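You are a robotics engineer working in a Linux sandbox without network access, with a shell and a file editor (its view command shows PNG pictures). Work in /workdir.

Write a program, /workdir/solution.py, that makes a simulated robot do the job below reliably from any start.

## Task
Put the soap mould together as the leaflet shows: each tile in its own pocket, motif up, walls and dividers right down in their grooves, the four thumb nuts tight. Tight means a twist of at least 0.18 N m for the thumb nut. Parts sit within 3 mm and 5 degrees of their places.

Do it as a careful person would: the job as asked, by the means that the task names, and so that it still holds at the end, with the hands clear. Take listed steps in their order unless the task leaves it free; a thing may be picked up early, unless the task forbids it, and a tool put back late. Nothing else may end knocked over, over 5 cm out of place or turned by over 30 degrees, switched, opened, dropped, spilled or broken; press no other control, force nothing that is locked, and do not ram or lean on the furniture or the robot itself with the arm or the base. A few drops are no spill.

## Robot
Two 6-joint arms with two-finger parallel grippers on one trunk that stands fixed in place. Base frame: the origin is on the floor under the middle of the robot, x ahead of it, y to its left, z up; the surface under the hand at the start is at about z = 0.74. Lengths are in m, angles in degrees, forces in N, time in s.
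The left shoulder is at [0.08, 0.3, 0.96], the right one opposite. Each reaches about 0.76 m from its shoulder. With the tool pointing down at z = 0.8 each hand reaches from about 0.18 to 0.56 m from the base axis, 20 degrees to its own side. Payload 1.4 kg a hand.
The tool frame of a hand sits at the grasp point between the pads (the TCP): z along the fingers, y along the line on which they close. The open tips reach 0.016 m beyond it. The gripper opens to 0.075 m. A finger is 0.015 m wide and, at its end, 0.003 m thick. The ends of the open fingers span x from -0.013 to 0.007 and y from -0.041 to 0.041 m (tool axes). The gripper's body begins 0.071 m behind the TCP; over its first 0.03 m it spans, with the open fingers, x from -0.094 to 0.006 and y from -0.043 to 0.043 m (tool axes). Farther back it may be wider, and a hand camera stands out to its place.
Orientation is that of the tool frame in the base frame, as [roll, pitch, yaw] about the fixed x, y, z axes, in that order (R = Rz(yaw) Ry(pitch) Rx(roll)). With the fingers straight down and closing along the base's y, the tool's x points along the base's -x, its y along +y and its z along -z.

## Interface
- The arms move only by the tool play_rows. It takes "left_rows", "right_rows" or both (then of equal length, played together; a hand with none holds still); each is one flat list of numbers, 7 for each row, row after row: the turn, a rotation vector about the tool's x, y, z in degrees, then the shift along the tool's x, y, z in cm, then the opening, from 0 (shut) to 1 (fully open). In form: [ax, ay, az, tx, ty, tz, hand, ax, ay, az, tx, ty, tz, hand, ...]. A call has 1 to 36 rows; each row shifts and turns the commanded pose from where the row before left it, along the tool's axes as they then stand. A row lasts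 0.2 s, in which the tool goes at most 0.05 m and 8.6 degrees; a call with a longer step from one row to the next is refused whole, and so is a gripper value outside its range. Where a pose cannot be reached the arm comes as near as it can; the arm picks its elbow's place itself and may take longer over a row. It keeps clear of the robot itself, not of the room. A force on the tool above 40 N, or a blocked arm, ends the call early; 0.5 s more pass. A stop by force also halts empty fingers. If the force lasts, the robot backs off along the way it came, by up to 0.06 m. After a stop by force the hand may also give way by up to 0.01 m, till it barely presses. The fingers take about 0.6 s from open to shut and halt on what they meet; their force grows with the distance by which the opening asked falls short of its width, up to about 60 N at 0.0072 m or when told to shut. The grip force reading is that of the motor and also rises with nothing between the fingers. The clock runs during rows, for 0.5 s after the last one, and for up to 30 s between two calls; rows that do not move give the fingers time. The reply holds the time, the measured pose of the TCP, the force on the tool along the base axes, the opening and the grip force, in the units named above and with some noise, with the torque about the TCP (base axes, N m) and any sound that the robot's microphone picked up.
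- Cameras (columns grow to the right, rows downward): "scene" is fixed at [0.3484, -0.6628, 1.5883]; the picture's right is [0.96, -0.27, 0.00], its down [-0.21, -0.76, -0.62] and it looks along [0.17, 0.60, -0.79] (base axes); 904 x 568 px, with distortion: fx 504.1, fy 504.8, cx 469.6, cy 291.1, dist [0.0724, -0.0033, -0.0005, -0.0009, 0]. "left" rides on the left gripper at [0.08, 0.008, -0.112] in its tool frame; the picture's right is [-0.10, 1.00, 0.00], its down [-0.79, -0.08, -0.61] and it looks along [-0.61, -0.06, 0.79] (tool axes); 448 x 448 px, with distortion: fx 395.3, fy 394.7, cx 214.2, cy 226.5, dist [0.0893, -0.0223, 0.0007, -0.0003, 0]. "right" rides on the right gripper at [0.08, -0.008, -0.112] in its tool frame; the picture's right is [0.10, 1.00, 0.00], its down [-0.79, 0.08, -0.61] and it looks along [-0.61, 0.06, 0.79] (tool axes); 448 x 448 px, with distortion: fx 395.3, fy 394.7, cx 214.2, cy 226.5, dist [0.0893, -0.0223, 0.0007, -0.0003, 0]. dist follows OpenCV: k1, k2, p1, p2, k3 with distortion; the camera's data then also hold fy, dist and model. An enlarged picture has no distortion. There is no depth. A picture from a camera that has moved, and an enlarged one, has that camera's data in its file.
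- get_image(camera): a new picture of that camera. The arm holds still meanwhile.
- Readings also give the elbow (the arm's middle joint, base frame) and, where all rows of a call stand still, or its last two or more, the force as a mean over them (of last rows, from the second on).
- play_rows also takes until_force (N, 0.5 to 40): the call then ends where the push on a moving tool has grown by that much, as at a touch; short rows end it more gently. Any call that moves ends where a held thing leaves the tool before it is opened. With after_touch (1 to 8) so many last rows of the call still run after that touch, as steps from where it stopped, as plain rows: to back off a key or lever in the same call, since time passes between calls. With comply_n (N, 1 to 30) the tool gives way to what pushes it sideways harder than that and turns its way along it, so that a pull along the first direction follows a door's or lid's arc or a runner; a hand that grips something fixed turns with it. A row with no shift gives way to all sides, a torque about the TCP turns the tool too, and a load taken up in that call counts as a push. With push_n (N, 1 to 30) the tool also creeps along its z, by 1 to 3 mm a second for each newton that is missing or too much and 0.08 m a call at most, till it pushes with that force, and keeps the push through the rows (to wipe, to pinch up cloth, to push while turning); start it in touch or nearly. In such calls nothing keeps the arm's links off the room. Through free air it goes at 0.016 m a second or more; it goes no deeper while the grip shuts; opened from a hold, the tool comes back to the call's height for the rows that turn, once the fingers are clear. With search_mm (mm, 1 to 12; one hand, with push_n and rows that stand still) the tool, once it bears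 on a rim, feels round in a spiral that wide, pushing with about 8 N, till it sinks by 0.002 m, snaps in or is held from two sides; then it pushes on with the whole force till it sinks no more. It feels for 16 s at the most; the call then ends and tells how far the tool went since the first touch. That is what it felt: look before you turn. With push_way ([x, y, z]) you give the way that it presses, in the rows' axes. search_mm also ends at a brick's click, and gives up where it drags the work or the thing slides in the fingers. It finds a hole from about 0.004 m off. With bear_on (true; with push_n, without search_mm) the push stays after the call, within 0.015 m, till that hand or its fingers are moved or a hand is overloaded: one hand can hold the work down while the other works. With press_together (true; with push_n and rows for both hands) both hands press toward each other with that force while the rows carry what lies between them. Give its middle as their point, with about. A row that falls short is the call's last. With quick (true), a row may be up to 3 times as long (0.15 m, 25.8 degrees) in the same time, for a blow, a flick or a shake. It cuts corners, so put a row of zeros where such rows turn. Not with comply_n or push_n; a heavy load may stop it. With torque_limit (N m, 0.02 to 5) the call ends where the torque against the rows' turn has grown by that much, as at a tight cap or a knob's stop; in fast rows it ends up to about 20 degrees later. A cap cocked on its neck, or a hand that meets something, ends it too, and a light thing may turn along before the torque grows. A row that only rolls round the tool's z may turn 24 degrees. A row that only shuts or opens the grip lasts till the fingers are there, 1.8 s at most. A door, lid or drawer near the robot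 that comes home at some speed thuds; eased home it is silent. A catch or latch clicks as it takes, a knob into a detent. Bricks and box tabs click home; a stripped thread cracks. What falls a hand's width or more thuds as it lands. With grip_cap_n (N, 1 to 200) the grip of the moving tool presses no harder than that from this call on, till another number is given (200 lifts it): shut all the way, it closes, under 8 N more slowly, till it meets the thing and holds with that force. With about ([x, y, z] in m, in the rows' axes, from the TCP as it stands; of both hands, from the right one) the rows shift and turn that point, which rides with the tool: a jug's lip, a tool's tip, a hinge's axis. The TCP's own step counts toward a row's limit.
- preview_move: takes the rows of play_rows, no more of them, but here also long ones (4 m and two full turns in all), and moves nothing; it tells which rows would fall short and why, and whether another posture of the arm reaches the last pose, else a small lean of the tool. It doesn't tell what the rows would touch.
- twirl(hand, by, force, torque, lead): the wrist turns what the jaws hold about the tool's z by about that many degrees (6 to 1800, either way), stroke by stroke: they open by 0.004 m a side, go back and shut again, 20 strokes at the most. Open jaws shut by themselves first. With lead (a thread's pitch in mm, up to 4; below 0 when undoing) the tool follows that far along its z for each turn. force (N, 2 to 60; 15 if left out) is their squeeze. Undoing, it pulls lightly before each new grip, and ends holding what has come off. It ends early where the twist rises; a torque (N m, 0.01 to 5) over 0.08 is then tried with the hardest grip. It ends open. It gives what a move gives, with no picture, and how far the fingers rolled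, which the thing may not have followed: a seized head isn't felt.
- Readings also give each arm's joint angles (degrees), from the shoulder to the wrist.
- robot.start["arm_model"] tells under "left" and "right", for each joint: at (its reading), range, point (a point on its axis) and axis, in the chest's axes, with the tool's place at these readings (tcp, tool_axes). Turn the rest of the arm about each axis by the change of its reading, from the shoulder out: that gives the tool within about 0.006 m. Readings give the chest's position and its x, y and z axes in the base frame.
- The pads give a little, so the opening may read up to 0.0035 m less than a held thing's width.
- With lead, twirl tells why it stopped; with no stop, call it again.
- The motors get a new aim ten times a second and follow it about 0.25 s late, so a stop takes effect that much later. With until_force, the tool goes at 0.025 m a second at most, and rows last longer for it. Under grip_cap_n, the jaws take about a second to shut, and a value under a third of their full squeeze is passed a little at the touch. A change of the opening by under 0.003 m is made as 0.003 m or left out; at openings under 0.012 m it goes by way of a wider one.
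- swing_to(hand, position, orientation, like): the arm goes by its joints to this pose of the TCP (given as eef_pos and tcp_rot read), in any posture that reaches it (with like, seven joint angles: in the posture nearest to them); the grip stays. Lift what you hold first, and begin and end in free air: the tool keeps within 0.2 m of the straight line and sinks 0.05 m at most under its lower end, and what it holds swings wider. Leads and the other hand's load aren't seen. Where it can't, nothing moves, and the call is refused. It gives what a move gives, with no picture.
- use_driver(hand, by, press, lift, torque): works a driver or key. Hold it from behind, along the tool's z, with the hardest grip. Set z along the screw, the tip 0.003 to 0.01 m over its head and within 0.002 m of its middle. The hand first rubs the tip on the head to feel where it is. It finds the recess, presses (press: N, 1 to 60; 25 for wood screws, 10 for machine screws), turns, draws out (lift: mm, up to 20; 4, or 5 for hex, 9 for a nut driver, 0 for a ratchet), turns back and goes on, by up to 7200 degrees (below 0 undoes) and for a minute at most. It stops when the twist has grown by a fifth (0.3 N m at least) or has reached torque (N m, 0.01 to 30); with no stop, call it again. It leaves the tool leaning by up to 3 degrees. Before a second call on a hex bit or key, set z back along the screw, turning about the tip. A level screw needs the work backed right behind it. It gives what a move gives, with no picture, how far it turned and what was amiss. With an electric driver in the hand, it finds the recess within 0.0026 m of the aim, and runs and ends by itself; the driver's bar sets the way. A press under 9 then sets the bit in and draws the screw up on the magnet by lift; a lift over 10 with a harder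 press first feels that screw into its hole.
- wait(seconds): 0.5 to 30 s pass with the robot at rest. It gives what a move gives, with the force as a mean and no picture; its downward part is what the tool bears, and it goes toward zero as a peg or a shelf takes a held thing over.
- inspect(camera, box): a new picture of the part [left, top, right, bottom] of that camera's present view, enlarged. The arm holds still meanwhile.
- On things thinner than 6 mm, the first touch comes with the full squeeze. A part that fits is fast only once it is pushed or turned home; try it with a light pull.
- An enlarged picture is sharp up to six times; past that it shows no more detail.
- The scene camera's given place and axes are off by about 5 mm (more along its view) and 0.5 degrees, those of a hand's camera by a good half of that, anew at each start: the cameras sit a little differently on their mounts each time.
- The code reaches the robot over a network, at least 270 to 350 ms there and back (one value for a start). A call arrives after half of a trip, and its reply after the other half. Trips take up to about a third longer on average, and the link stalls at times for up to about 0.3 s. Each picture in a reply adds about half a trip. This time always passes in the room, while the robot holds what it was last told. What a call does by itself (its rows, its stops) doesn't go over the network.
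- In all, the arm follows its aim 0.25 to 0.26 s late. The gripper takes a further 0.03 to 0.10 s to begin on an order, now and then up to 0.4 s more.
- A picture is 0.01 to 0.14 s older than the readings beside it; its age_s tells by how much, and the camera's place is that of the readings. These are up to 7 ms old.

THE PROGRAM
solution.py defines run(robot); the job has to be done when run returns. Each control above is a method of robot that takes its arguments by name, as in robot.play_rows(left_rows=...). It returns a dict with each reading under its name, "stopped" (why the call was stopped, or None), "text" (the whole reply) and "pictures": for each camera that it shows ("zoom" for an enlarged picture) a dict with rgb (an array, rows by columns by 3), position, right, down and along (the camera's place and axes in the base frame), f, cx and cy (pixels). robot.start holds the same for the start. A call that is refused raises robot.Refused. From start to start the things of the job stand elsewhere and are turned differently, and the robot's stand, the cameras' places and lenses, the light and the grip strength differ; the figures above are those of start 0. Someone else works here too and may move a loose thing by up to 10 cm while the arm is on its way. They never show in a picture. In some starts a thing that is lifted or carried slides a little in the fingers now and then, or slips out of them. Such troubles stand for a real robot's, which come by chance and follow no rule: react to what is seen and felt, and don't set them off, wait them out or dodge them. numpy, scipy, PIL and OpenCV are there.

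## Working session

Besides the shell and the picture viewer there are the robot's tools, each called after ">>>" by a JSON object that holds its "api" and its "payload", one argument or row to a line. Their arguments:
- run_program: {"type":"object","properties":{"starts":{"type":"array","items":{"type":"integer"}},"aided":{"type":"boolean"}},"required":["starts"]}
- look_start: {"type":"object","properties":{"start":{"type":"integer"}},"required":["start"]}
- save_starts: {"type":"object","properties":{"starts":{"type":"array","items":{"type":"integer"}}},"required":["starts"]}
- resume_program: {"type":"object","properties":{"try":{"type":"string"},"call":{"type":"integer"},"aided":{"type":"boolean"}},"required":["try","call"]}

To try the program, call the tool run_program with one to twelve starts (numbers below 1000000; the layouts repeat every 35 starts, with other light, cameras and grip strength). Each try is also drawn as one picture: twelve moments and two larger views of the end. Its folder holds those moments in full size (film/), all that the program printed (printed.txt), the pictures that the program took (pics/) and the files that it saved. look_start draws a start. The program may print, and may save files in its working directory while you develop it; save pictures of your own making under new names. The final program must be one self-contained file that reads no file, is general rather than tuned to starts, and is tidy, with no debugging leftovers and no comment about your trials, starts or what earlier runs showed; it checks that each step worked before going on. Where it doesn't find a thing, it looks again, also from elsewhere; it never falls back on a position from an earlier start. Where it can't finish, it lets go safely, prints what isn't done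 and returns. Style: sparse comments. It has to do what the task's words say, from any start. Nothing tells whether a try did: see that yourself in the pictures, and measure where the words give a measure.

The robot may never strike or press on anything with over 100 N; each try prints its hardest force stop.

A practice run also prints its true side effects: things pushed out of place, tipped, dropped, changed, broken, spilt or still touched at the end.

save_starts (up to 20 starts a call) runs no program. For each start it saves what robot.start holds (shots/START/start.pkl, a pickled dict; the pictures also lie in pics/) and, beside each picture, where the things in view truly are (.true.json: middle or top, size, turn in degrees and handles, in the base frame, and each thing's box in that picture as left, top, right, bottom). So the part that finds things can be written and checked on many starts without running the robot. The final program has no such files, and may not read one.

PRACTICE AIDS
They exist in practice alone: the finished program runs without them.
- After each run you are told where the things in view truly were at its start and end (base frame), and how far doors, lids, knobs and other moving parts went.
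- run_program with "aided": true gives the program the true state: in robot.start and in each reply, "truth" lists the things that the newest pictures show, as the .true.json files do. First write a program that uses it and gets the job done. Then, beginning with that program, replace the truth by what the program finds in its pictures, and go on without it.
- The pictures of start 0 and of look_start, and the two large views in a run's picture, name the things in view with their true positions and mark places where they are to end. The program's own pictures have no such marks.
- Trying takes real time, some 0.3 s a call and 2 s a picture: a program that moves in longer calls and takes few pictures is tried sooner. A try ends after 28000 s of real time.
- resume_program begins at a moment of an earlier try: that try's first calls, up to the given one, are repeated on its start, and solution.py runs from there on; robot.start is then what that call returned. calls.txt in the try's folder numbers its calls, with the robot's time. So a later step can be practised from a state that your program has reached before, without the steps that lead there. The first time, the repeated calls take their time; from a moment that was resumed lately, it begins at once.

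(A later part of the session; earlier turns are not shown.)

View /workdir/pics/s.png

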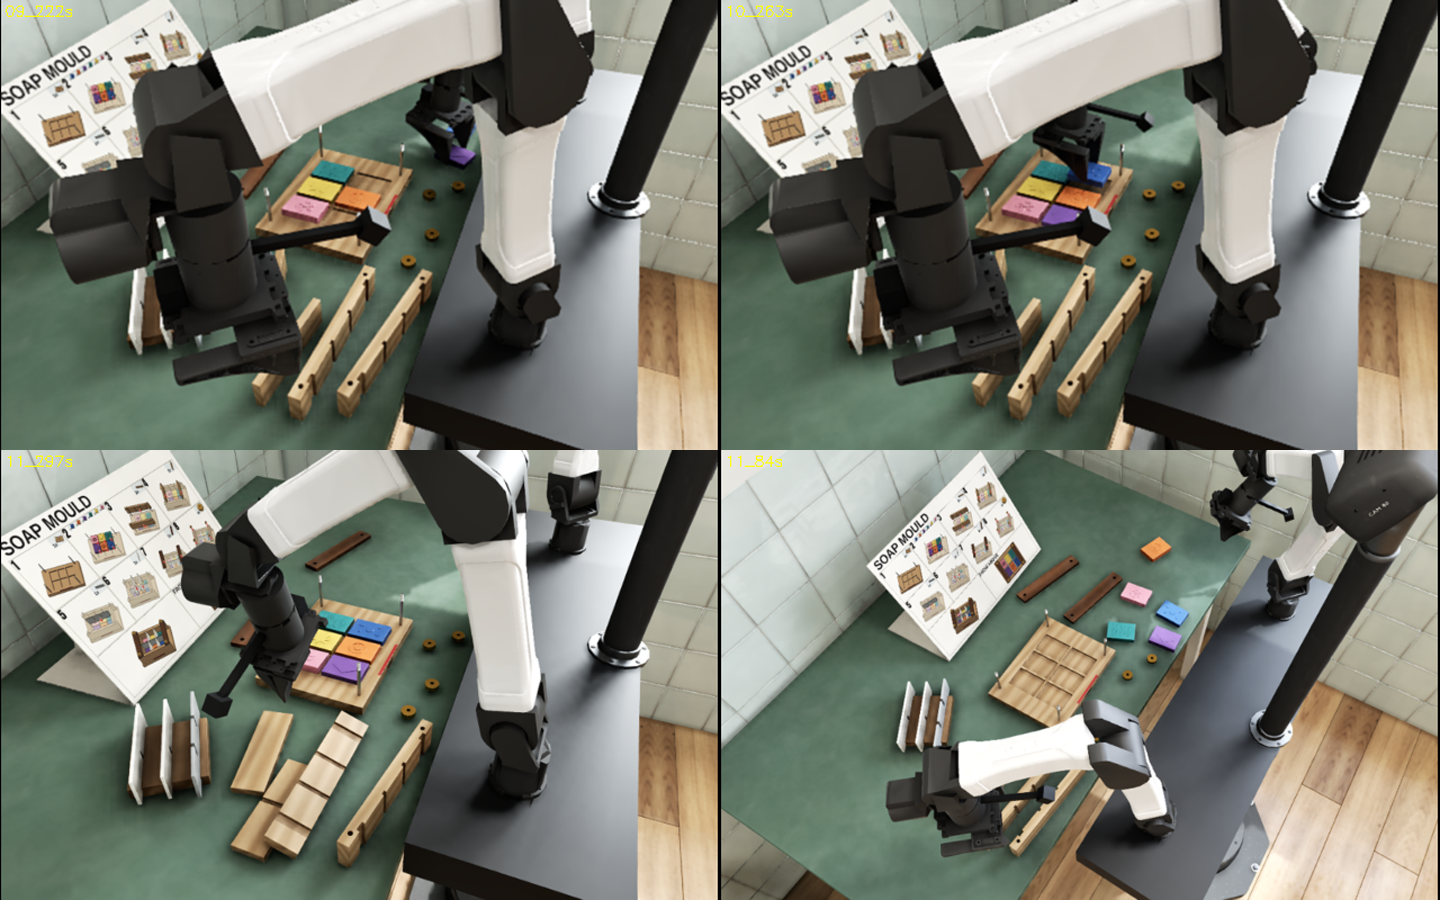

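```bash
cd /workdir && wc -l src/*.py dev/*.py && cat src/00_geometry.py src/10_shapes.py
```

```text
   123 src/00_geometry.py
   170 src/10_shapes.py
   238 src/20_vision.py
   223 src/30_arm.py
   199 src/40_plan.py
   175 src/60_job.py
     5 dev/build.py
    21 dev/c1.py
    56 dev/c10.py
    19 dev/c11.py
    12 dev/c12.py
    16 dev/c13.py
    19 dev/c14.py
    26 dev/c15.py
    14 dev/c16.py
    37 dev/c2.py
    25 dev/c3.py
    26 dev/c4.py
    24 dev/c5.py
    12 dev/c6.py
    29 dev/c7.py
     7 dev/c8.py
    12 dev/c9.py
    24 dev/core.py
    69 dev/debug.py
    31 dev/e1.py
    32 dev/e2.py
    44 dev/e3.py
    13 dev/e4.py
    35 dev/e5.py
    22 dev/e6.py
    32 dev/f1.py
    60 dev/f2.py
    22 dev/g1.py
    50 dev/g2.py
    57 dev/g3.py
    85 dev/geofit.py
    26 dev/k0.py
    11 dev/k1.py
    29 dev/layouts.py
    89 dev/lib0.py
    26 dev/p1.py
    12 dev/p2.py
    19 dev/s0.py
    13 dev/sheet.py
     9 dev/show.py
    23 dev/t1.py
    25 dev/t2.py
  2346 total
"""Assembles the soap mould with two soft arms, guided by edge models fitted to the cameras' pictures."""
import itertools

import cv2
import numpy as np

MM = 0.001
DEG = np.pi / 180
TABLE = 0.74
UP = np.array([0.0, 0.0, 1.0])
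RNG = np.random.default_rng(0)


# ---------------------------------------------------------------- poses

def turn(vector):
    return cv2.Rodrigues(np.asarray(vector, float))[0]


def rotvec(R):
    w = np.array([R[2, 1] - R[1, 2], R[0, 2] - R[2, 0], R[1, 0] - R[0, 1]]) / 2
    sine, cosine = np.linalg.norm(w), (np.trace(R) - 1) / 2
    if sine > 1e-6:
        return w / sine * np.arctan2(sine, cosine)
    return w if cosine > 0 else cv2.Rodrigues(np.ascontiguousarray(R))[0].ravel()


def pose(R=None, p=(0, 0, 0)):
    T = np.eye(4)
    if R is not None:
        T[:3, :3] = R
    T[:3, 3] = p
    return T


def shift(x=0.0, y=0.0, z=0.0):
    return pose(None, (x, y, z))


def flat(x, y, z, yaw):
    return pose(turn((0, 0, yaw)), (x, y, z))


inverse = np.linalg.inv


def apply(T, points):
    return np.asarray(points, float) @ T[:3, :3].T + T[:3, 3]


def from_twist(x):
    return pose(turn(x[3:]), x[:3])


def to_twist(T):
    return np.r_[T[:3, 3], rotvec(T[:3, :3])]


def about(point, vector):
    R = turn(vector)
    return pose(R, point - R @ point)


def yaw_of(T):
    return np.arctan2(T[1, 0], T[0, 0])


def wrap(angle, period=2 * np.pi):
    return (angle + period / 2) % period - period / 2


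def unit(v):
    return v / (np.linalg.norm(v, axis=-1, keepdims=True) + 1e-12)


def between(A, B, share):
    return pose(A[:3, :3] @ turn(share * rotvec(A[:3, :3].T @ B[:3, :3])), A[:3, 3] + share * (B[:3, 3] - A[:3, 3]))


def line(A, B, step, angle=6 * DEG):
    """Evenly spaced poses after A, up to B."""
    count = int(max(np.array(gap(A, B)) / (step, angle))) + 1
    return [between(A, B, (i + 1) / count) for i in range(count)]


def downward(yaw, tilt=0.0, p=(0, 0, 0)):
    """A tool that points down, its camera looking towards yaw; tilt swings the fingers that way."""
    return pose(turn((0, 0, yaw)) @ turn((0, -tilt, 0)) @ np.diag([-1.0, 1.0, -1.0]), p)


def gap(A, B):
    D = inverse(A) @ B
    return np.linalg.norm(D[:3, 3]), np.linalg.norm(rotvec(D[:3, :3]))


def spread(xyz, degrees):
    """Standard deviations of a pose, from millimetres and degrees."""
    return np.r_[np.ones(3) * xyz * MM, np.ones(3) * degrees * DEG]


def on_table(xy, degrees):
    return spread((xy, xy, 0), (0, 0, degrees))


class Node:
    """A frame whose pose is given relative to a parent frame."""

    def __init__(self, T, parent=None):
        self.T, self.parent = T, parent

    @property
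    def world(self):
        return self.T if self.parent is None else self.parent.world @ self.T

    def chain(self):
        return [self] + (self.parent.chain() if self.parent else [])

    def attach(self, parent):
        W = self.world
        self.parent = parent
        self.T = W if parent is None else inverse(parent.world) @ W


# ---------------------------------------------------------------- the parts' shapes (given in mm)

class Shape:
    """Boxes for hiding and collisions, and points along the edges for finding the part in pictures."""

    def __init__(self, size, boxes):
        self.size = np.array(size) * MM
        self.boxes = np.array(boxes, float).reshape(-1, 3, 2) * MM
        self.points = np.zeros((0, 18))
        self.rods = []

    def add(self, p, tangent, n1, n2, w1, w2, weight, margin, step=0.5):
        rank = (np.arange(len(p)) - len(p) // 2) * 0.618034 % 1
        columns = (p * MM, tangent, n1, n2, w1 * MM, w2 * MM, weight, np.c_[margin] * MM, rank[:, None], step * MM)
        rows = np.hstack([np.broadcast_to(c, (len(p), np.shape(c)[-1] if np.ndim(c) else 1)) for c in columns])
        self.points = np.vstack([self.points, rows])

    def edge(self, a, b, n1, n2, w1, w2, weight=1.0):
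        a, b = np.array(a, float), np.array(b, float)
        length = np.linalg.norm(b - a)
        step = 0.5 if length < 60 else 1.0
        s = np.arange(step / 2, length, step)
        self.add(a + s[:, None] * unit(b - a), unit(b - a), n1, n2, w1, w2, weight, np.minimum(s, length - s), step)

    def prism(self, outline, low, high, axes=np.eye(3), hollow=False, lower=0.6):
        """The outline runs anticlockwise round a solid; a hollow is cut down from a face at height high."""
        outline = np.array(outline, float)[::-1 if hollow else 1]
        sides = np.roll(outline, -1, 0) - outline
        lengths = np.linalg.norm(sides, axis=1)
        normals = unit(np.c_[sides[:, 1], -sides[:, 0], 0 * lengths]) @ axes
        width, up = np.ptp(outline, axis=0).min(), axes[2]
        for i, a in enumerate(outline):
            b = a + sides[i]
            at = lambda c, h: np.r_[c, h] @ axes
            self.edge(at(a, high), at(b, high), up, normals[i], width, high - low)
            self.edge(at(a, low), at(b, low), up if hollow else -up, normals[i], width, high - low, lower)
            if np.cross(normals[i - 1], normals[i]) @ np.cross(axes[0], axes[1]) > 0:
                self.edge(at(a, low), at(a, high), normals[i - 1], normals[i], lengths[i - 1], lengths[i], 0.8)
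        return self

    def ring(self, x, y, z, radius, side=0, weight=1.0):
        a = np.arange(0, 2 * np.pi, 0.4 / radius)
        out = np.c_[np.cos(a), np.sin(a), 0 * a]
        self.add((x, y, z) + radius * out, np.cross(UP, out), UP, out * side if side else UP, 99, 99, weight, 99 + a, 0.4)
        return self

    def rod(self, x, y, radius, low, high):
        self.rods.append(np.array([x, y, radius, low, high]) * MM)
        return self

    def samples(self, eye):
        rows = [self.points]
        for x, y, radius, low, high in self.rods:
            z = np.arange(low, high, 0.5 * MM)
            away = np.array([x, y, 0]) - eye * (1, 1, 0)
            for side in unit(np.cross(UP, away)) * [[1], [-1]]:
                row = np.tile(np.r_[(x, y, 0) + radius * side, UP, side, side, 1, 1, 0.7, 1, 0, 0.5 * MM], (len(z), 1))
                row[:, 2], row[:, 16] = z, np.arange(len(z)) * 0.618034 % 1
                rows.append(row)
        return np.vstack(rows)


def rectangle(width, depth, x=0.0, y=0.0):
    return [(x + i * width / 2, y + j * depth / 2) for i, j in ((-1, -1), (1, -1), (1, 1), (-1, 1))]


def notched(length, low, high, notches):
    """A rectangle's outline with notches (middle, width, depth) in its upper side, and the rectangles that fill it."""
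    outline, fill, right = [(-length / 2, low), (length / 2, low), (length / 2, high)], [], length / 2
    for middle, width, depth in sorted(notches, reverse=True):
        a, b = middle + width / 2, middle - width / 2
        outline += [(a, high), (a, high - depth), (b, high - depth), (b, high)]
        fill += [(a, right, low, high), (b, a, low, high - depth)]
        right = b
    return outline + [(-length / 2, high)], fill + [(-length / 2, right, low, high)]


def block(x, y, z):
    return Shape((x, y, z), [(-x / 2, x / 2, -y / 2, y / 2, 0, z)]).prism(rectangle(x, y), 0, z)


def wall(length, thickness, grooves):
    outline, fill = notched(length, -thickness / 2, thickness / 2, grooves)
    return Shape((length, thickness, 50), [f + (0, 50) for f in fill]).prism(outline, 0, 50)


def divider(length, slots, from_above):
    outline, fill = notched(length, 0 if from_above else -50, 50 if from_above else 0, [(s, 6.4, 25) for s in slots])
    boxes = [(a, b, -2.5, 2.5) + ((c, d) if from_above else (-d, -c)) for a, b, c, d in fill]
    axes = np.array([[1, 0, 0], [0, 0, 1 if from_above else -1], [0, 1, 0]], float)
    return Shape((length, 5, 50), boxes).prism(outline, -2.5, 2.5, axes, lower=1.0)


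FEET, PLATE, POCKET_DEPTH, STUD_TOP = 3.6, 20, 4, 91
STUDS = [(x, y) for y in (83.5, -83.5) for x in (-104, 104)]
POCKETS = {'pink': (-57, 38.5), 'yellow': (0, 38.5), 'teal': (57, 38.5),
           'purple': (-57, -38.5), 'orange': (0, -38.5), 'blue': (57, -38.5)}


def base_shape():
    floor = PLATE - POCKET_DEPTH
    boxes = [(-130, 130, -100, 100, 0, floor)]
    boxes += [(a, b, -100, 100, floor, PLATE) for a, b in ((-130, -82.8), (-31.2, -25.8), (25.8, 31.2), (82.8, 130))]
    boxes += [(-130, 130, a, b, floor, PLATE) for a, b in ((-100, -74.3), (-2.7, 2.7), (74.3, 100))]
    boxes += [(x - 2.5, x + 2.5, y - 2.5, y + 2.5, PLATE, STUD_TOP - 1) for x, y in STUDS]
    shape = Shape((260, 200, PLATE), boxes).prism(rectangle(260, 200), FEET, PLATE, lower=0.6)
    for x, y in POCKETS.values():
        shape.prism(rectangle(51.6, 71.6, x, y), floor, PLATE, hollow=True, lower=0.3)
    for x, y in STUDS:
        shape.rod(x, y, 2.9, PLATE + 2, STUD_TOP - 1.5).ring(x, y, STUD_TOP, 2.0, weight=0.4)
    for a, b in (((-45, -100), (-45, -93.8)), ((-45, -93.8), (45, -93.8)), ((45, -93.8), (45, -100))):
        shape.edge((*a, PLATE), (*b, PLATE), UP, UP, 99, 99)
    return shape


def rack_shape():
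    outline, fill = notched(110, 0, 20, [(y, 6.4, 14) for y in (-40, 0, 40)])
    axes = np.array([[0, 1, 0], [0, 0, 1], [1, 0, 0]], float)
    return Shape((120, 110, 20), [(-60, 60) + f for f in fill]).prism(outline, -60, 60, axes, lower=1.0)


def nut_shape():
    shape = Shape((24, 24, 15), [(-11, 11, -5, 5, 0, 15), (-5, 5, -11, 11, 0, 15), (-8.5, 8.5, -8.5, 8.5, 0, 15)])
    return shape.ring(0, 0, 15, 12, side=1).ring(0, 0, 15, 3.2).rod(0, 0, 12.3, 6, 14)


def open_fingers_shape():
    """The outline of the open fingers as a hand's camera sees it, in the tool's frame."""
    outline = np.array([(6.4, 14.6, -29.6), (6.4, 11.4, -21.6), (6.4, 7.8, -13.6), (6.4, 6.2, -5.6), (6.4, 4.8, 2.4),
                        (6.4, 3.4, 10.4), (6.4, 2.7, 14.4), (6.4, 0, 14.4), (0.4, 0, 14.7), (-4.6, 0, 14.5),
                        (-8.6, 0, 10.2), (-13.6, 0, 4.9), (-21.6, 0, -5.6), (-31.6, 0, -21.8)]) + (0, 37.5, 0)
    shape, facing = Shape((0, 0, 0), [0] * 6), np.array([0.6, 0, -0.8])
    for points in (outline, outline * (1, -1, 1)):
            shape.edge(a, b, facing, facing, 99, 99)
    shape.points[:, 15] = 1
    return shape


SHAPES = {
    'fingers': open_fingers_shape(),
    'base': base_shape(),
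    'tile': block(70, 50, 14),
    'long wall': wall(244, 18, [(-89, 13.2, 5), (-28.5, 6.2, 4), (28.5, 6.2, 4), (89, 13.2, 5)])
    .ring(-104, 0, 50, 3.5).ring(104, 0, 50, 3.5),
    'end wall': wall(157, 12, [(0, 6.2, 4)]),
    'long divider': divider(172, (-28.5, 28.5), True),
    'cross divider': divider(155, (0,), False),
    'bar': block(196, 34, 10).ring(-83.5, 0, 10, 4.1).ring(83.5, 0, 10, 4.1),
    'nut': nut_shape(),
    'rack': rack_shape(),
}


class Thing(Node):
    def __init__(self, kind, T, name=None, parent=None):
        super().__init__(T, parent)
        self.kind, self.name, self.shape = kind, name or kind, SHAPES[kind]


def blocked(eye, points, boxes):
    """Which of the sight lines from the eye to the points pass through a box."""
    way = points - eye
    way = np.where(abs(way) < 1e-9, 1e-9, way)
    t = (boxes[None] - eye[None, None, :, None]) / way[:, None, :, None]
    enter = np.minimum(t[..., 0], t[..., 1]).max(2)
    leave = np.maximum(t[..., 0], t[..., 1]).min(2)
    return ((enter < leave) & (enter < 1) & (leave > 0)).any(1)
```

```bash
cd /workdir && cat src/20_vision.py src/30_arm.py
```

```text
# ---------------------------------------------------------------- fitting shapes to pictures

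# Sections of a finger: height, back and front along the tool's x, and thickness, in mm.
FINGER = np.array([(15.5, -5, 6.5, 2.4), (8, -12, 6.5, 3.8), (0, -20, 6.5, 5.3), (-13, -33, 6.5, 8), (-22, -44, 6.5, 12),
                   (-37, -66, 6.5, 19), (-47, -96, 6.5, 26), (-60, -96, 6.5, 28)]) * MM
DIRECTIONS = 12


def corners(box):
    return np.array(list(itertools.product(*box)))


class View:
    """A picture, the frame of the camera that took it, and what hides the scene in it."""

    def __init__(self, picture, camera, screens=()):
        self.rgb, self.camera, self.screens = picture['rgb'], camera, list(screens)
        self.f = np.array([picture['f'], picture.get('fy', picture['f'])])
        self.centre = np.array([picture['cx'], picture['cy']])
        self.dist = picture.get('dist')
        self.size = np.array(self.rgb.shape[1::-1])
        self.free = np.ones(self.rgb.shape[:2], np.uint8)
        tone = cv2.GaussianBlur(100 * np.log(self.rgb + np.float32(60)), (0, 0), 0.8)
        self.gx, self.gy = (cv2.Sobel(tone, cv2.CV_32F, *d, scale=0.125) for d in ((1, 0), (0, 1)))
        self.maps = {}

    def pixels(self, X):
        x = X[..., :2] / np.maximum(X[..., 2:], 1e-3)
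        if self.dist is not None:
            k1, k2, p1, p2 = self.dist[:4]
            r = np.minimum((x * x).sum(-1, keepdims=True), 2.0)
            x = x * (1 + k1 * r + k2 * r * r + 2 * x @ np.array([[p2], [p1]])) + r * (p2, p1)
        return x * self.f + self.centre

    def project(self, points):
        return self.pixels(apply(inverse(self.camera.world), points))

    def inside(self, uv, border=3):
        within = ((uv > border) & (uv < self.size - 1 - border)).all(-1)
        i = np.clip(np.round(uv), 0, self.size - 1).astype(int)
        return within & (self.free[i[..., 1], i[..., 0]] > 0)

    def mask_gripper(self, opening, margin=1.2 * MM):
        hulls = [corners([(-0.096, -0.001), (-0.06, 0.06), (-0.085, -0.059)])]
        for side in (1, -1):
            rings = [[(x, side * (opening / 2 + y), z) for x in (back, front) for y in (0, thick)]
                     for z, back, front, thick in FINGER]
            hulls += [np.array(a + b) for a, b in zip(rings, rings[1:])]
        for hull in hulls:
            uv = self.pixels(apply(inverse(self.camera.T), hull))
            cv2.fillConvexPoly(self.free, cv2.convexHull(np.clip(uv, -9999, 9999).astype(np.int32)), 0)
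        size = 2 * int(margin / 0.14 * self.f[0]) + 3
        self.free = cv2.erode(self.free, np.ones((size, size), np.uint8))
        return self

    def edge_maps(self, blur):
        """How much of an edge there is near each pixel, for each direction, less the local average."""
        if not self.maps:
            xx, yy, xy = ((a * b).sum(2) for a, b in ((self.gx, self.gx), (self.gy, self.gy), (self.gx, self.gy)))
            strength = np.sqrt(xx + yy)
            bins = (np.arctan2(2 * xy, xx - yy) / 2 / np.pi * DIRECTIONS).astype(np.float32)
            ridge = np.clip(strength - cv2.blur(strength, (7, 7)), 0, None)
            ridge *= self.free / (ridge + 1.5)
            self.maps[0] = [ridge * np.clip(1.4 - abs(wrap(bins - k, DIRECTIONS)), 0, 1) for k in range(DIRECTIONS)]
        if blur not in self.maps:
            layers = [cv2.GaussianBlur(m, (0, 0), blur) - cv2.blur(m, (25, 25)) for m in self.maps[0]]
            self.maps[blur] = np.pad(np.array(layers) * np.hypot(blur, 0.8), ((0, 0), (1, 1), (1, 1)))
        return self.maps[blur]


class Edges:
    """The points on some things' edges that a view should show."""

    def __init__(self, view, things, others, spacing):
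        self.view = view
        eye, to_camera = view.camera.world[:3, 3], inverse(view.camera.world)
        solids = [(inverse(t.world), t.shape.boxes) for t in {*things, *others}] + view.screens
        rows, owner = [np.zeros((0, 7))], []
        for k, thing in enumerate(things):
            W = thing.world
            local_eye = apply(inverse(W), eye)
            S = thing.shape.samples(local_eye)
            X = apply(to_camera @ W, S[:, :3])
            sight = unit(local_eye - S[:, :3])
            scale = view.f[0] / np.maximum(X[:, 2], 1e-3)
            across = np.cross(S[:, 3:6], sight)
            along = np.linalg.norm(across, axis=1) * scale
            facing = np.c_[(S[:, 6:9] * sight).sum(1), (S[:, 9:12] * sight).sum(1)]
            keep = (X[:, 2] > 0.03) & (S[:, 16] < S[:, 17] * along / spacing) & (S[:, 15] * along > 1.2)
            keep &= (facing.max(1) > -0.1) & view.inside(view.pixels(X))
            S, facing, scale = S[keep], facing[keep], scale[keep]
            narrow = ((facing > 0) & (facing * S[:, 12:14] * scale[:, None] < 3) & (S[:, 12:14] < 0.09)).any(1)
            probe = apply(W, S[:, :3] + 0.25 * MM * (S[:, 6:9] + S[:, 9:12]))
            seen = probe[:, 2] > TABLE - 0.02
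            for to_local, boxes in solids:
                local, origin = apply(to_local, probe), apply(to_local, eye)
                hull = np.c_[boxes[:, :, 0].min(0), boxes[:, :, 1].max(0)]
                near = np.flatnonzero(seen & blocked(origin, local, hull[None]))
                seen[near[blocked(origin, local[near], boxes)]] = False
            weight = S[:, 14] * np.where(narrow, 0.25, 1)
            rows.append(np.c_[S[:, :6], weight][seen])
            owner += [k] * int(seen.sum())
        rows = np.vstack(rows)
        self.things, self.owner = things, np.array(owner, int)
        self.local, self.tangent, self.weight = rows[:, :3], rows[:, 3:6], rows[:, 6]

    def locate(self, priors):
        """Their pixels, their normals in the picture, and how the pixels move with the free frames."""
        view, C = self.view, self.view.camera.world
        W = np.array([t.world for t in self.things])[self.owner]
        X = np.einsum('nij,nj->ni', W[:, :3, :3], self.local) + W[:, :3, 3]
        Xc = apply(inverse(C), X)
        self.uv = view.pixels(Xc)
        lens = np.zeros((len(X), 2, 3))
        lens[:, 0, 0] = lens[:, 1, 1] = 1
        lens[:, :, 2] = -Xc[:, :2] / Xc[:, 2:]
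        lens = (lens * (view.f[0] / Xc[:, 2, None, None])) @ C[:3, :3].T
        t = unit(np.einsum('nij,njk,nk->ni', lens, W[:, :3, :3], self.tangent))
        self.normal = np.c_[-t[:, 1], t[:, 0]]
        blocks = []
        for node, root in priors.items():
            sign = np.array([node in t.chain() for t in self.things])[self.owner] - 1.0 * (node in view.camera.chain())
            N = node.world
            motion = np.concatenate([lens, np.cross((X - N[:3, 3])[:, None], lens)], 2)
            blocks.append(sign[:, None, None] * (motion @ (np.kron(np.eye(2), N[:3, :3]) @ root)))
        self.jacobian = np.concatenate(blocks, 2) if blocks else np.zeros((len(X), 2, 0))
        return self

    def score(self, steps, blur):
        maps = self.view.edge_maps(blur)
        pick = slice(None, None, 1 + len(self.uv) * len(steps) // 1500000)
        layer = np.round(np.arctan2(self.normal[pick, 1], self.normal[pick, 0]) / np.pi * DIRECTIONS).astype(int)
        J, steps = self.jacobian[pick].astype(np.float32), steps.astype(np.float32)
        u, v = (np.clip(self.uv[pick, i, None].astype(np.float32) + 1.5 + J[:, i] @ steps.T, 0, self.view.size[i] + 1)
                .astype(np.int32) for i in (0, 1))
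        return self.weight[pick] @ maps[layer[:, None] % DIRECTIONS, v, u] * pick.step

    def measure(self, reach):
        """The offset of the picture's edge from each point along its normal, and how clear that edge is."""
        s = np.arange(-reach - 1, reach + 1.1, 0.5)
        grid = (self.uv[:, None] + self.normal[:, None] * s[:, None]).astype(np.float32)
        gx, gy = (cv2.remap(g, grid[..., 0], grid[..., 1], cv2.INTER_CUBIC) for g in (self.view.gx, self.view.gy))
        nx, ny = self.normal.T[:, :, None, None]
        across, along = (np.linalg.norm(g, axis=2) for g in (gx * nx + gy * ny, gy * nx - gx * ny))
        a, b, c = across[:, :-2], across[:, 1:-1], across[:, 2:]
        clear = np.clip(b - 1.5 * along[:, 1:-1] - 0.5 * across.min(1, keepdims=True), 0, None)
        clear = clear / (clear + 2.5) * ((b >= a) & (b > c))
        i = np.arange(len(b)), (clear * np.exp(-0.5 * (s[1:-1] / reach) ** 2 * 2)).argmax(1)
        self.offset = s[1:-1][i[1]] + 0.25 * np.clip((a[i] - c[i]) / np.minimum(a[i] - 2 * b[i] + c[i], -1e-6), -2, 2)
        self.clear = clear[i] * self.view.inside(self.uv + self.normal * self.offset[:, None], 2)
        return self


class Fit:
    """Moves the frames in priors (frame: spread, or a root of its covariance) so that the things match the views."""

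    def __init__(self, views, things, priors, others=(), spacing=5.0):
        self.views, self.things, self.others, self.spacing = views, list(things), list(others), spacing
        self.priors = {n: np.diag(p)[:, p > 0] if p.ndim == 1 else p for n, p in priors.items()}
        ends = np.cumsum([0] + [p.shape[1] for p in self.priors.values()])
        self.slices = {n: slice(a, b) for n, a, b in zip(self.priors, ends, ends[1:])}
        self.start = {n: n.T.copy() for n in self.priors}
        self.x = np.zeros(ends[-1])
        self.covariance = np.eye(len(self.x))
        self.edges = []

    def put(self, x):
        self.x = x
        for node, root in self.priors.items():
            node.T = self.start[node] @ from_twist(root @ x[self.slices[node]])

    def undo(self):
        self.put(0 * self.x)

    def collect(self, things=None):
        edges = [Edges(view, things or self.things, self.things + self.others, self.spacing) for view in self.views]
        self.edges = [e for e in edges if len(e.owner)]

    def search(self, nodes=None, things=None, count=4000):
        """Tries poses from all over the prior, and closes in on the best of them."""
        self.collect(things)
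        if not self.edges:
            return self
        free = np.zeros(len(self.x), bool)
        for node in nodes or self.priors:
            free[self.slices[node]] = True
        J = np.vstack([e.locate(self.priors).jacobian.reshape(-1, len(free)) for e in self.edges])[:, free]
        power, axes = np.linalg.eigh(2 * J.T @ J / len(J))
        reach = np.sqrt(np.maximum(power, 1e-9))
        tries = RNG.normal(size=(count, free.sum())) * 1.2 @ axes.T - self.x[free]
        tries[0] = 0
        for blur, keep in ((4.0, 60), (4.0, 40), (2.0, 25), (2.0, 15), (1.0, 8), (1.0, 1))[2 * (reach.max() < 5):]:
            steps = np.zeros((len(tries), len(free)))
            steps[:, free] = tries
            value = sum(e.score(steps, blur) for e in self.edges) - 0.5 * ((self.x + steps) ** 2).sum(1)
            best, open_ = [], np.ones(len(tries), bool)
            while open_.any() and len(best) < keep:
                best.append(tries[np.where(open_, value, -np.inf).argmax()])
                open_ &= np.linalg.norm((tries - best[-1]) @ axes * reach, axis=1) > 0.5 * blur
            jitter = RNG.normal(size=(len(best), 1500 // len(best), free.sum())) * np.minimum(0.45 * blur / reach, 0.6)
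            jitter[:, 0] = 0
            tries = (np.array(best)[:, None] + jitter @ axes.T).reshape(-1, free.sum())
        x = self.x.copy()
        x[free] += best[0]
        self.put(x)
        return self

    def refine(self, reaches=(3.0, 2.0, 1.5)):
        self.collect()
        for reach in reaches if self.edges else ():
            J = np.vstack([np.einsum('ni,nik->nk', e.locate(self.priors).normal, e.jacobian) for e in self.edges])
            offset = np.concatenate([e.measure(reach).offset for e in self.edges])
            trust = np.concatenate([e.weight * e.clear for e in self.edges]) / 0.6 ** 2
            step = np.zeros(len(self.x))
            for _ in range(4):
                w = trust / (1 + ((offset - J @ step) / (0.35 * reach)) ** 2) ** 2
                H = J.T @ (J * w[:, None]) + np.eye(len(step))
                step = np.linalg.solve(H, J.T @ (w * offset) - self.x)
            self.covariance = np.linalg.inv(H)
            self.put(self.x + step)
        for e in self.edges:
            e.locate({}).measure(1.5)
        return self

    def support(self, thing=None):
        """The share of the expected edge points that the pictures bear out, and their number."""
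        found = total = 0.0
        for e in self.edges:
            w = e.weight * np.array([thing in (None, t) for t in e.things])[e.owner]
            found += w @ (np.minimum(e.clear / 0.4, 1) * np.exp(-0.5 * (e.offset / 0.8) ** 2))
            total += w.sum()
        return found / max(total, 1e-9), total

    def error(self, node):
        root, s = self.priors[node], self.slices[node]
        return root @ self.covariance[s, s] @ root.T


# ---------------------------------------------------------------- the arms

LIMITS = np.array([(-148, 173), (-88, 118), (2, 175), (-88, 88), (2, 178), (-118, 118)]) * DEG
STRAIGHTEST, ELBOW_PLAY = 26 * DEG, 8.5 * DEG
WIDEST = 0.075


class Trouble(Exception):
    """A step did not work."""


def camera_pose(picture):
    return pose(np.c_[picture['right'], picture['down'], picture['along']], picture['position'])


class Arm:
    """The readings' kinematics, and a calibrated copy of them that tells where the tool truly is."""

    def __init__(self, name):
        self.name, self.side = name, 1 if name == 'left' else -1
        s = self.side
        self.foot = np.array([0.06, 0.3 * s, 0.96])
        self.pivots = self.foot + [(0, 0, 0), (0.02, 0, 0), (0.02, 0, 0.264), (-0.04, 0, 0.509), (-0.04, 0, 0.583),
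                                   (-0.04, 0, 0.583), (0.004, -0.1663 * s, 0.583)]
        self.axes = np.array([(0, 0, -s), (0, 1, 0), (0, 1, 0), (0, 1, 0), (-s, 0, 0), (0, 1, 0)], float)
        self.home = pose(np.array([(1, 0, 0), (0, 0, -s), (0, s, 0)]), self.pivots[6])
        self.screws = np.zeros((6, 4, 4))
        for screw, axis, pivot in zip(self.screws, self.axes, self.pivots):
            screw[:3, :3], screw[:3, 3] = np.cross(np.eye(3), axis), np.cross(pivot, axis)
        along = unit(np.array([-0.6092, -0.0596 * s, 0.7908]))
        right = unit(np.cross(along, UP))
        self.tool = Node(np.eye(4))
        self.camera = Node(pose(np.c_[right, np.cross(along, right), along], (0.08, 0.0078 * s, -0.112)), self.tool)
        self.sightings, self.flaws, self.doubt = [], np.zeros(48), np.eye(48)
        self.links = self.flawed_links(self.flaws)
        self.fix = np.eye(4)
        self.q = self.read = self.aim = self.opening = self.held = None
        self.asked = WIDEST

    def flawed_links(self, flaws):
        """Each link is a little out of shape, and each joint reads off."""
        twists = flaws[:42].reshape(7, 6) * np.vstack([spread(10, 0.4), [spread(0.8, 0.15)] * 5, spread(1.5, 0.3)])
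        twists[:6, 3:] += self.axes * (flaws[42:] * (0.7, 0.7, 1, 3, 2, 2) * DEG)[:, None]
        twists[:2, 4] += np.array([-0.7, 0.8]) * DEG
        return [shift(*p) @ from_twist(x) @ shift(*-p) for p, x in zip(self.pivots, twists)]

    def forward(self, q, links=None):
        q = np.asarray(q)[..., None, None]
        T = np.eye(4)
        for i, screw in enumerate(self.screws):
            if links:
                T = T @ links[i]
            T = T @ (np.eye(4) + np.sin(q[..., i, :, :]) * screw + (1 - np.cos(q[..., i, :, :])) * screw @ screw)
        return (T @ links[6] if links else T) @ self.home

    def backward(self, T):
        x, z = T[..., :3, 0], T[..., :3, 2]
        wrist = T[..., :3, 3] - 0.1663 * z - 0.044 * x - self.foot
        out = unit(wrist * (1, 1, 0))
        dot = lambda a, b: (a * b).sum(-1)
        pitch = np.arctan2(dot(z, out), z[..., 2]) % (2 * np.pi)
        level = out * np.cos(pitch)[..., None] - UP * np.sin(pitch)[..., None]
        r, h = dot(wrist, out) - 0.02 - 0.074 * np.sin(pitch), wrist[..., 2] - 0.074 * np.cos(pitch)
        upper, fore = 0.264, np.hypot(0.06, 0.245)
        bend = np.arccos(np.clip((r * r + h * h - upper ** 2 - fore ** 2) / (2 * upper * fore), -1, 1))
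        q2 = np.arctan2(r, h) - np.arctan2(fore * np.sin(bend), upper + fore * np.cos(bend))
        q3 = bend + np.arctan2(0.06, 0.245)
        return np.stack([-self.side * np.arctan2(out[..., 1], out[..., 0]), q2, q3, pitch - q2 - q3,
                         np.arccos(np.clip(-self.side * dot(z, np.cross(UP, out)), -1, 1)),
                         -self.side * np.arctan2(dot(np.cross(level, x), z), dot(level, x))], -1)

    def true_posture(self, q, links):
        """The wrist sags, and the elbow is never farther from its reading than its play."""
        sagged, pitch = np.array(q), np.sum(q[..., 1:4], -1)
        sagged[..., 3] += 0.8 * DEG * np.sin(pitch)
        sagged[..., 4] -= 0.5 * DEG * np.cos(pitch) * np.cos(q[..., 4])
        true = self.backward(self.forward(sagged, links))
        excess = np.clip(true[..., 2], q[..., 2] - ELBOW_PLAY, q[..., 2] + ELBOW_PLAY) - true[..., 2]
        return true + excess[..., None] * (0, -0.49, 1, -0.51, 0, 0)

    def truly(self, q):
        return self.fix @ self.forward(self.true_posture(q, self.links))

    def solve(self, T):
        """The joint readings at which the tool truly has this pose (or these poses)."""
        q = true = self.backward(inverse(self.fix) @ np.asarray(T))
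        for _ in range(5):
            q = q + wrap(true - self.true_posture(q, self.links))
        q[..., 2] = np.where(true[..., 2] < STRAIGHTEST - ELBOW_PLAY, 0, q[..., 2])
        return q

    def ease(self, q):
        """How far the posture is from the nearest joint limit and from the stretched arm."""
        return np.minimum(np.minimum(q - LIMITS[:, 0], LIMITS[:, 1] - q).min(-1) - 2 * DEG, q[..., 2] - STRAIGHTEST)

    def take(self, read):
        self.read = read
        self.tool.T = self.truly(self.q) @ inverse(self.forward(self.q)) @ read

    def keep_fix(self):
        """Keeps what a fit has made of the tool's pose as a correction for the moves nearby."""
        fitted = self.tool.T
        self.fix = np.eye(4)
        self.take(self.read)
        self.fix, self.tool.T = fitted @ inverse(self.tool.T), fitted

    def linearise(self, q):
        """The camera's pose, and how it changes with the flaws."""
        C = self.forward(self.true_posture(q, self.links)) @ self.camera.T
        back = inverse(C)
        D = np.array([back @ self.forward(self.true_posture(q, self.flawed_links(self.flaws + step))) @ self.camera.T
                      for step in 1e-3 * np.eye(48)])
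        return C, np.moveaxis(np.concatenate([D[..., :3, 3], D[..., (2, 0, 1), (1, 2, 0)]], -1), 0, -1) / 1e-3

    def camera_doubt(self, q):
        J = self.linearise(q)[1]
        return J @ self.doubt @ np.swapaxes(J, -1, -2) + np.diag(spread(0.8, 0.15) ** 2)

    def learn(self, camera, covariance):
        """Takes the camera's fitted pose as a sighting, and fits the flaws to all sightings."""
        seen = camera @ inverse(self.read @ self.camera.T) @ self.forward(self.q) @ self.camera.T
        self.sightings.append((self.q, seen, inverse(np.linalg.cholesky(covariance + np.diag(spread(0.6, 0.12) ** 2)))))
        qs, seen, whiten = map(np.array, zip(*self.sightings))
        for _ in range(2):
            C, J = self.linearise(qs)
            r = np.einsum('nij,nj->ni', whiten, [to_twist(D) for D in inverse(C) @ seen])
            w = 1 / np.sqrt(1 + (r * r).mean(1) / 9) if _ else np.ones(len(r))
            J, r = (w[:, None, None] * whiten @ J).reshape(-1, 48), (w[:, None] * r).ravel()
            self.doubt = inverse(J.T @ J + np.eye(48))
            self.flaws = self.flaws + self.doubt @ (J.T @ r - self.flaws)
            self.links = self.flawed_links(self.flaws)
        self.take(self.read)


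class Rig:
    """Talks to the robot."""

    def __init__(self, robot):
        self.robot = robot
        self.left, self.right = self.arms = Arm('left'), Arm('right')
        self.scene = Node(camera_pose(robot.start['pictures']['scene']))
        self.update(robot.start)

    def other(self, arm):
        return self.arms[arm is self.left]

    def update(self, reply):
        self.reply = reply
        for arm in self.arms:
            roll, pitch, yaw = np.array(reply[arm.name + '_tcp_rot']) * DEG
            arm.q = np.delete(reply[arm.name + '_joint angles'], 2) * DEG
            arm.take(pose(turn((0, 0, yaw)) @ turn((0, pitch, 0)) @ turn((roll, 0, 0)), reply[arm.name + '_eef_pos']))
            arm.opening = reply[arm.name + '_opening']
            arm.aim = arm.read
        return reply

    def play(self, paths, **options):
        """Plays paths of poses, given as the readings would have them, and tells why they were stopped, if so."""
        count = max(map(len, paths.values()))
        for first in range(0, count, 36):
            rows, aims = {}, {}
            for arm, path in paths.items():
                poses = [arm.aim] + [path[min(i, len(path) - 1)] for i in range(first, min(first + 36, count))]
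                steps = np.array([to_twist(inverse(a) @ b) for a, b in zip(poses, poses[1:])])
                table = np.c_[steps[:, 3:] / DEG, steps[:, :3] * 100, np.full(len(steps), arm.asked / WIDEST)]
                rows[arm.name + '_rows'], aims[arm] = np.round(table, 5).ravel().tolist(), poses[-1]
            stopped = self.update(self.robot.play_rows(**rows, **options))['stopped']
            if stopped:
                return stopped
            if first + 36 < count:
                for arm, aim in aims.items():
                    arm.aim = aim

    def rows_through(self, arm, postures, step=0.04):
        """Poses for a way through these postures, straight in the joints' space."""
        path, last = [], arm.q
        for q in postures:
            fine = arm.forward(np.linspace(last, q, 9))
            lengths = [max(np.array(gap(a, b)) / (step, 7.5 * DEG)) for a, b in zip(fine, fine[1:])]
            path += list(arm.forward(np.linspace(last, q, int(8 * max(lengths)) + 2)[1:]))
            last = q
        return path

    def rows_along(self, arm, poses, step):
        """Poses for a way that is truly straight between these poses."""
        path = [arm.tool.T]
        for T in poses:
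            path += line(path[-1], T, step)
        postures = arm.solve(path[1:])
        if arm.ease(postures).min() < -6 * DEG:
            raise Trouble(f'the {arm.name} arm cannot reach there')
        return list(arm.forward(postures))

    def follow(self, paths, **options):
        stopped = self.play(paths, **options)
        if stopped:
            raise Trouble(stopped)

    def move(self, arm, *poses, step=0.02, **options):
        self.follow({arm: self.rows_along(arm, poses, step)}, **options)

    def settle(self, arm, T, within=0.7 * MM, lever=0.05, tries=3):
        """Corrects the tool's pose till it is that near, for points as far from it as the lever."""
        for _ in range(tries):
            offset, angle = gap(arm.tool.T, T)
            if np.hypot(offset, angle * lever) < within:
                break
            self.move(arm, T)

    def grip(self, widths, **options):
        for arm, width in widths.items():
            arm.asked = float(np.clip(width, 0, WIDEST))
        self.play({arm: [arm.read] * (3 if arm.asked == 0 else 1) for arm in widths}, **options)

    def picture(self, camera, box=None):
        if box is None:
            return self.robot.get_image(camera=camera)['pictures'][camera]
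        return self.robot.inspect(camera=camera, box=[int(round(b)) for b in box])['pictures']['zoom']

    def look(self, arm, box=None):
        return View(self.picture(arm.name, box), arm.camera).mask_gripper(arm.opening)
```

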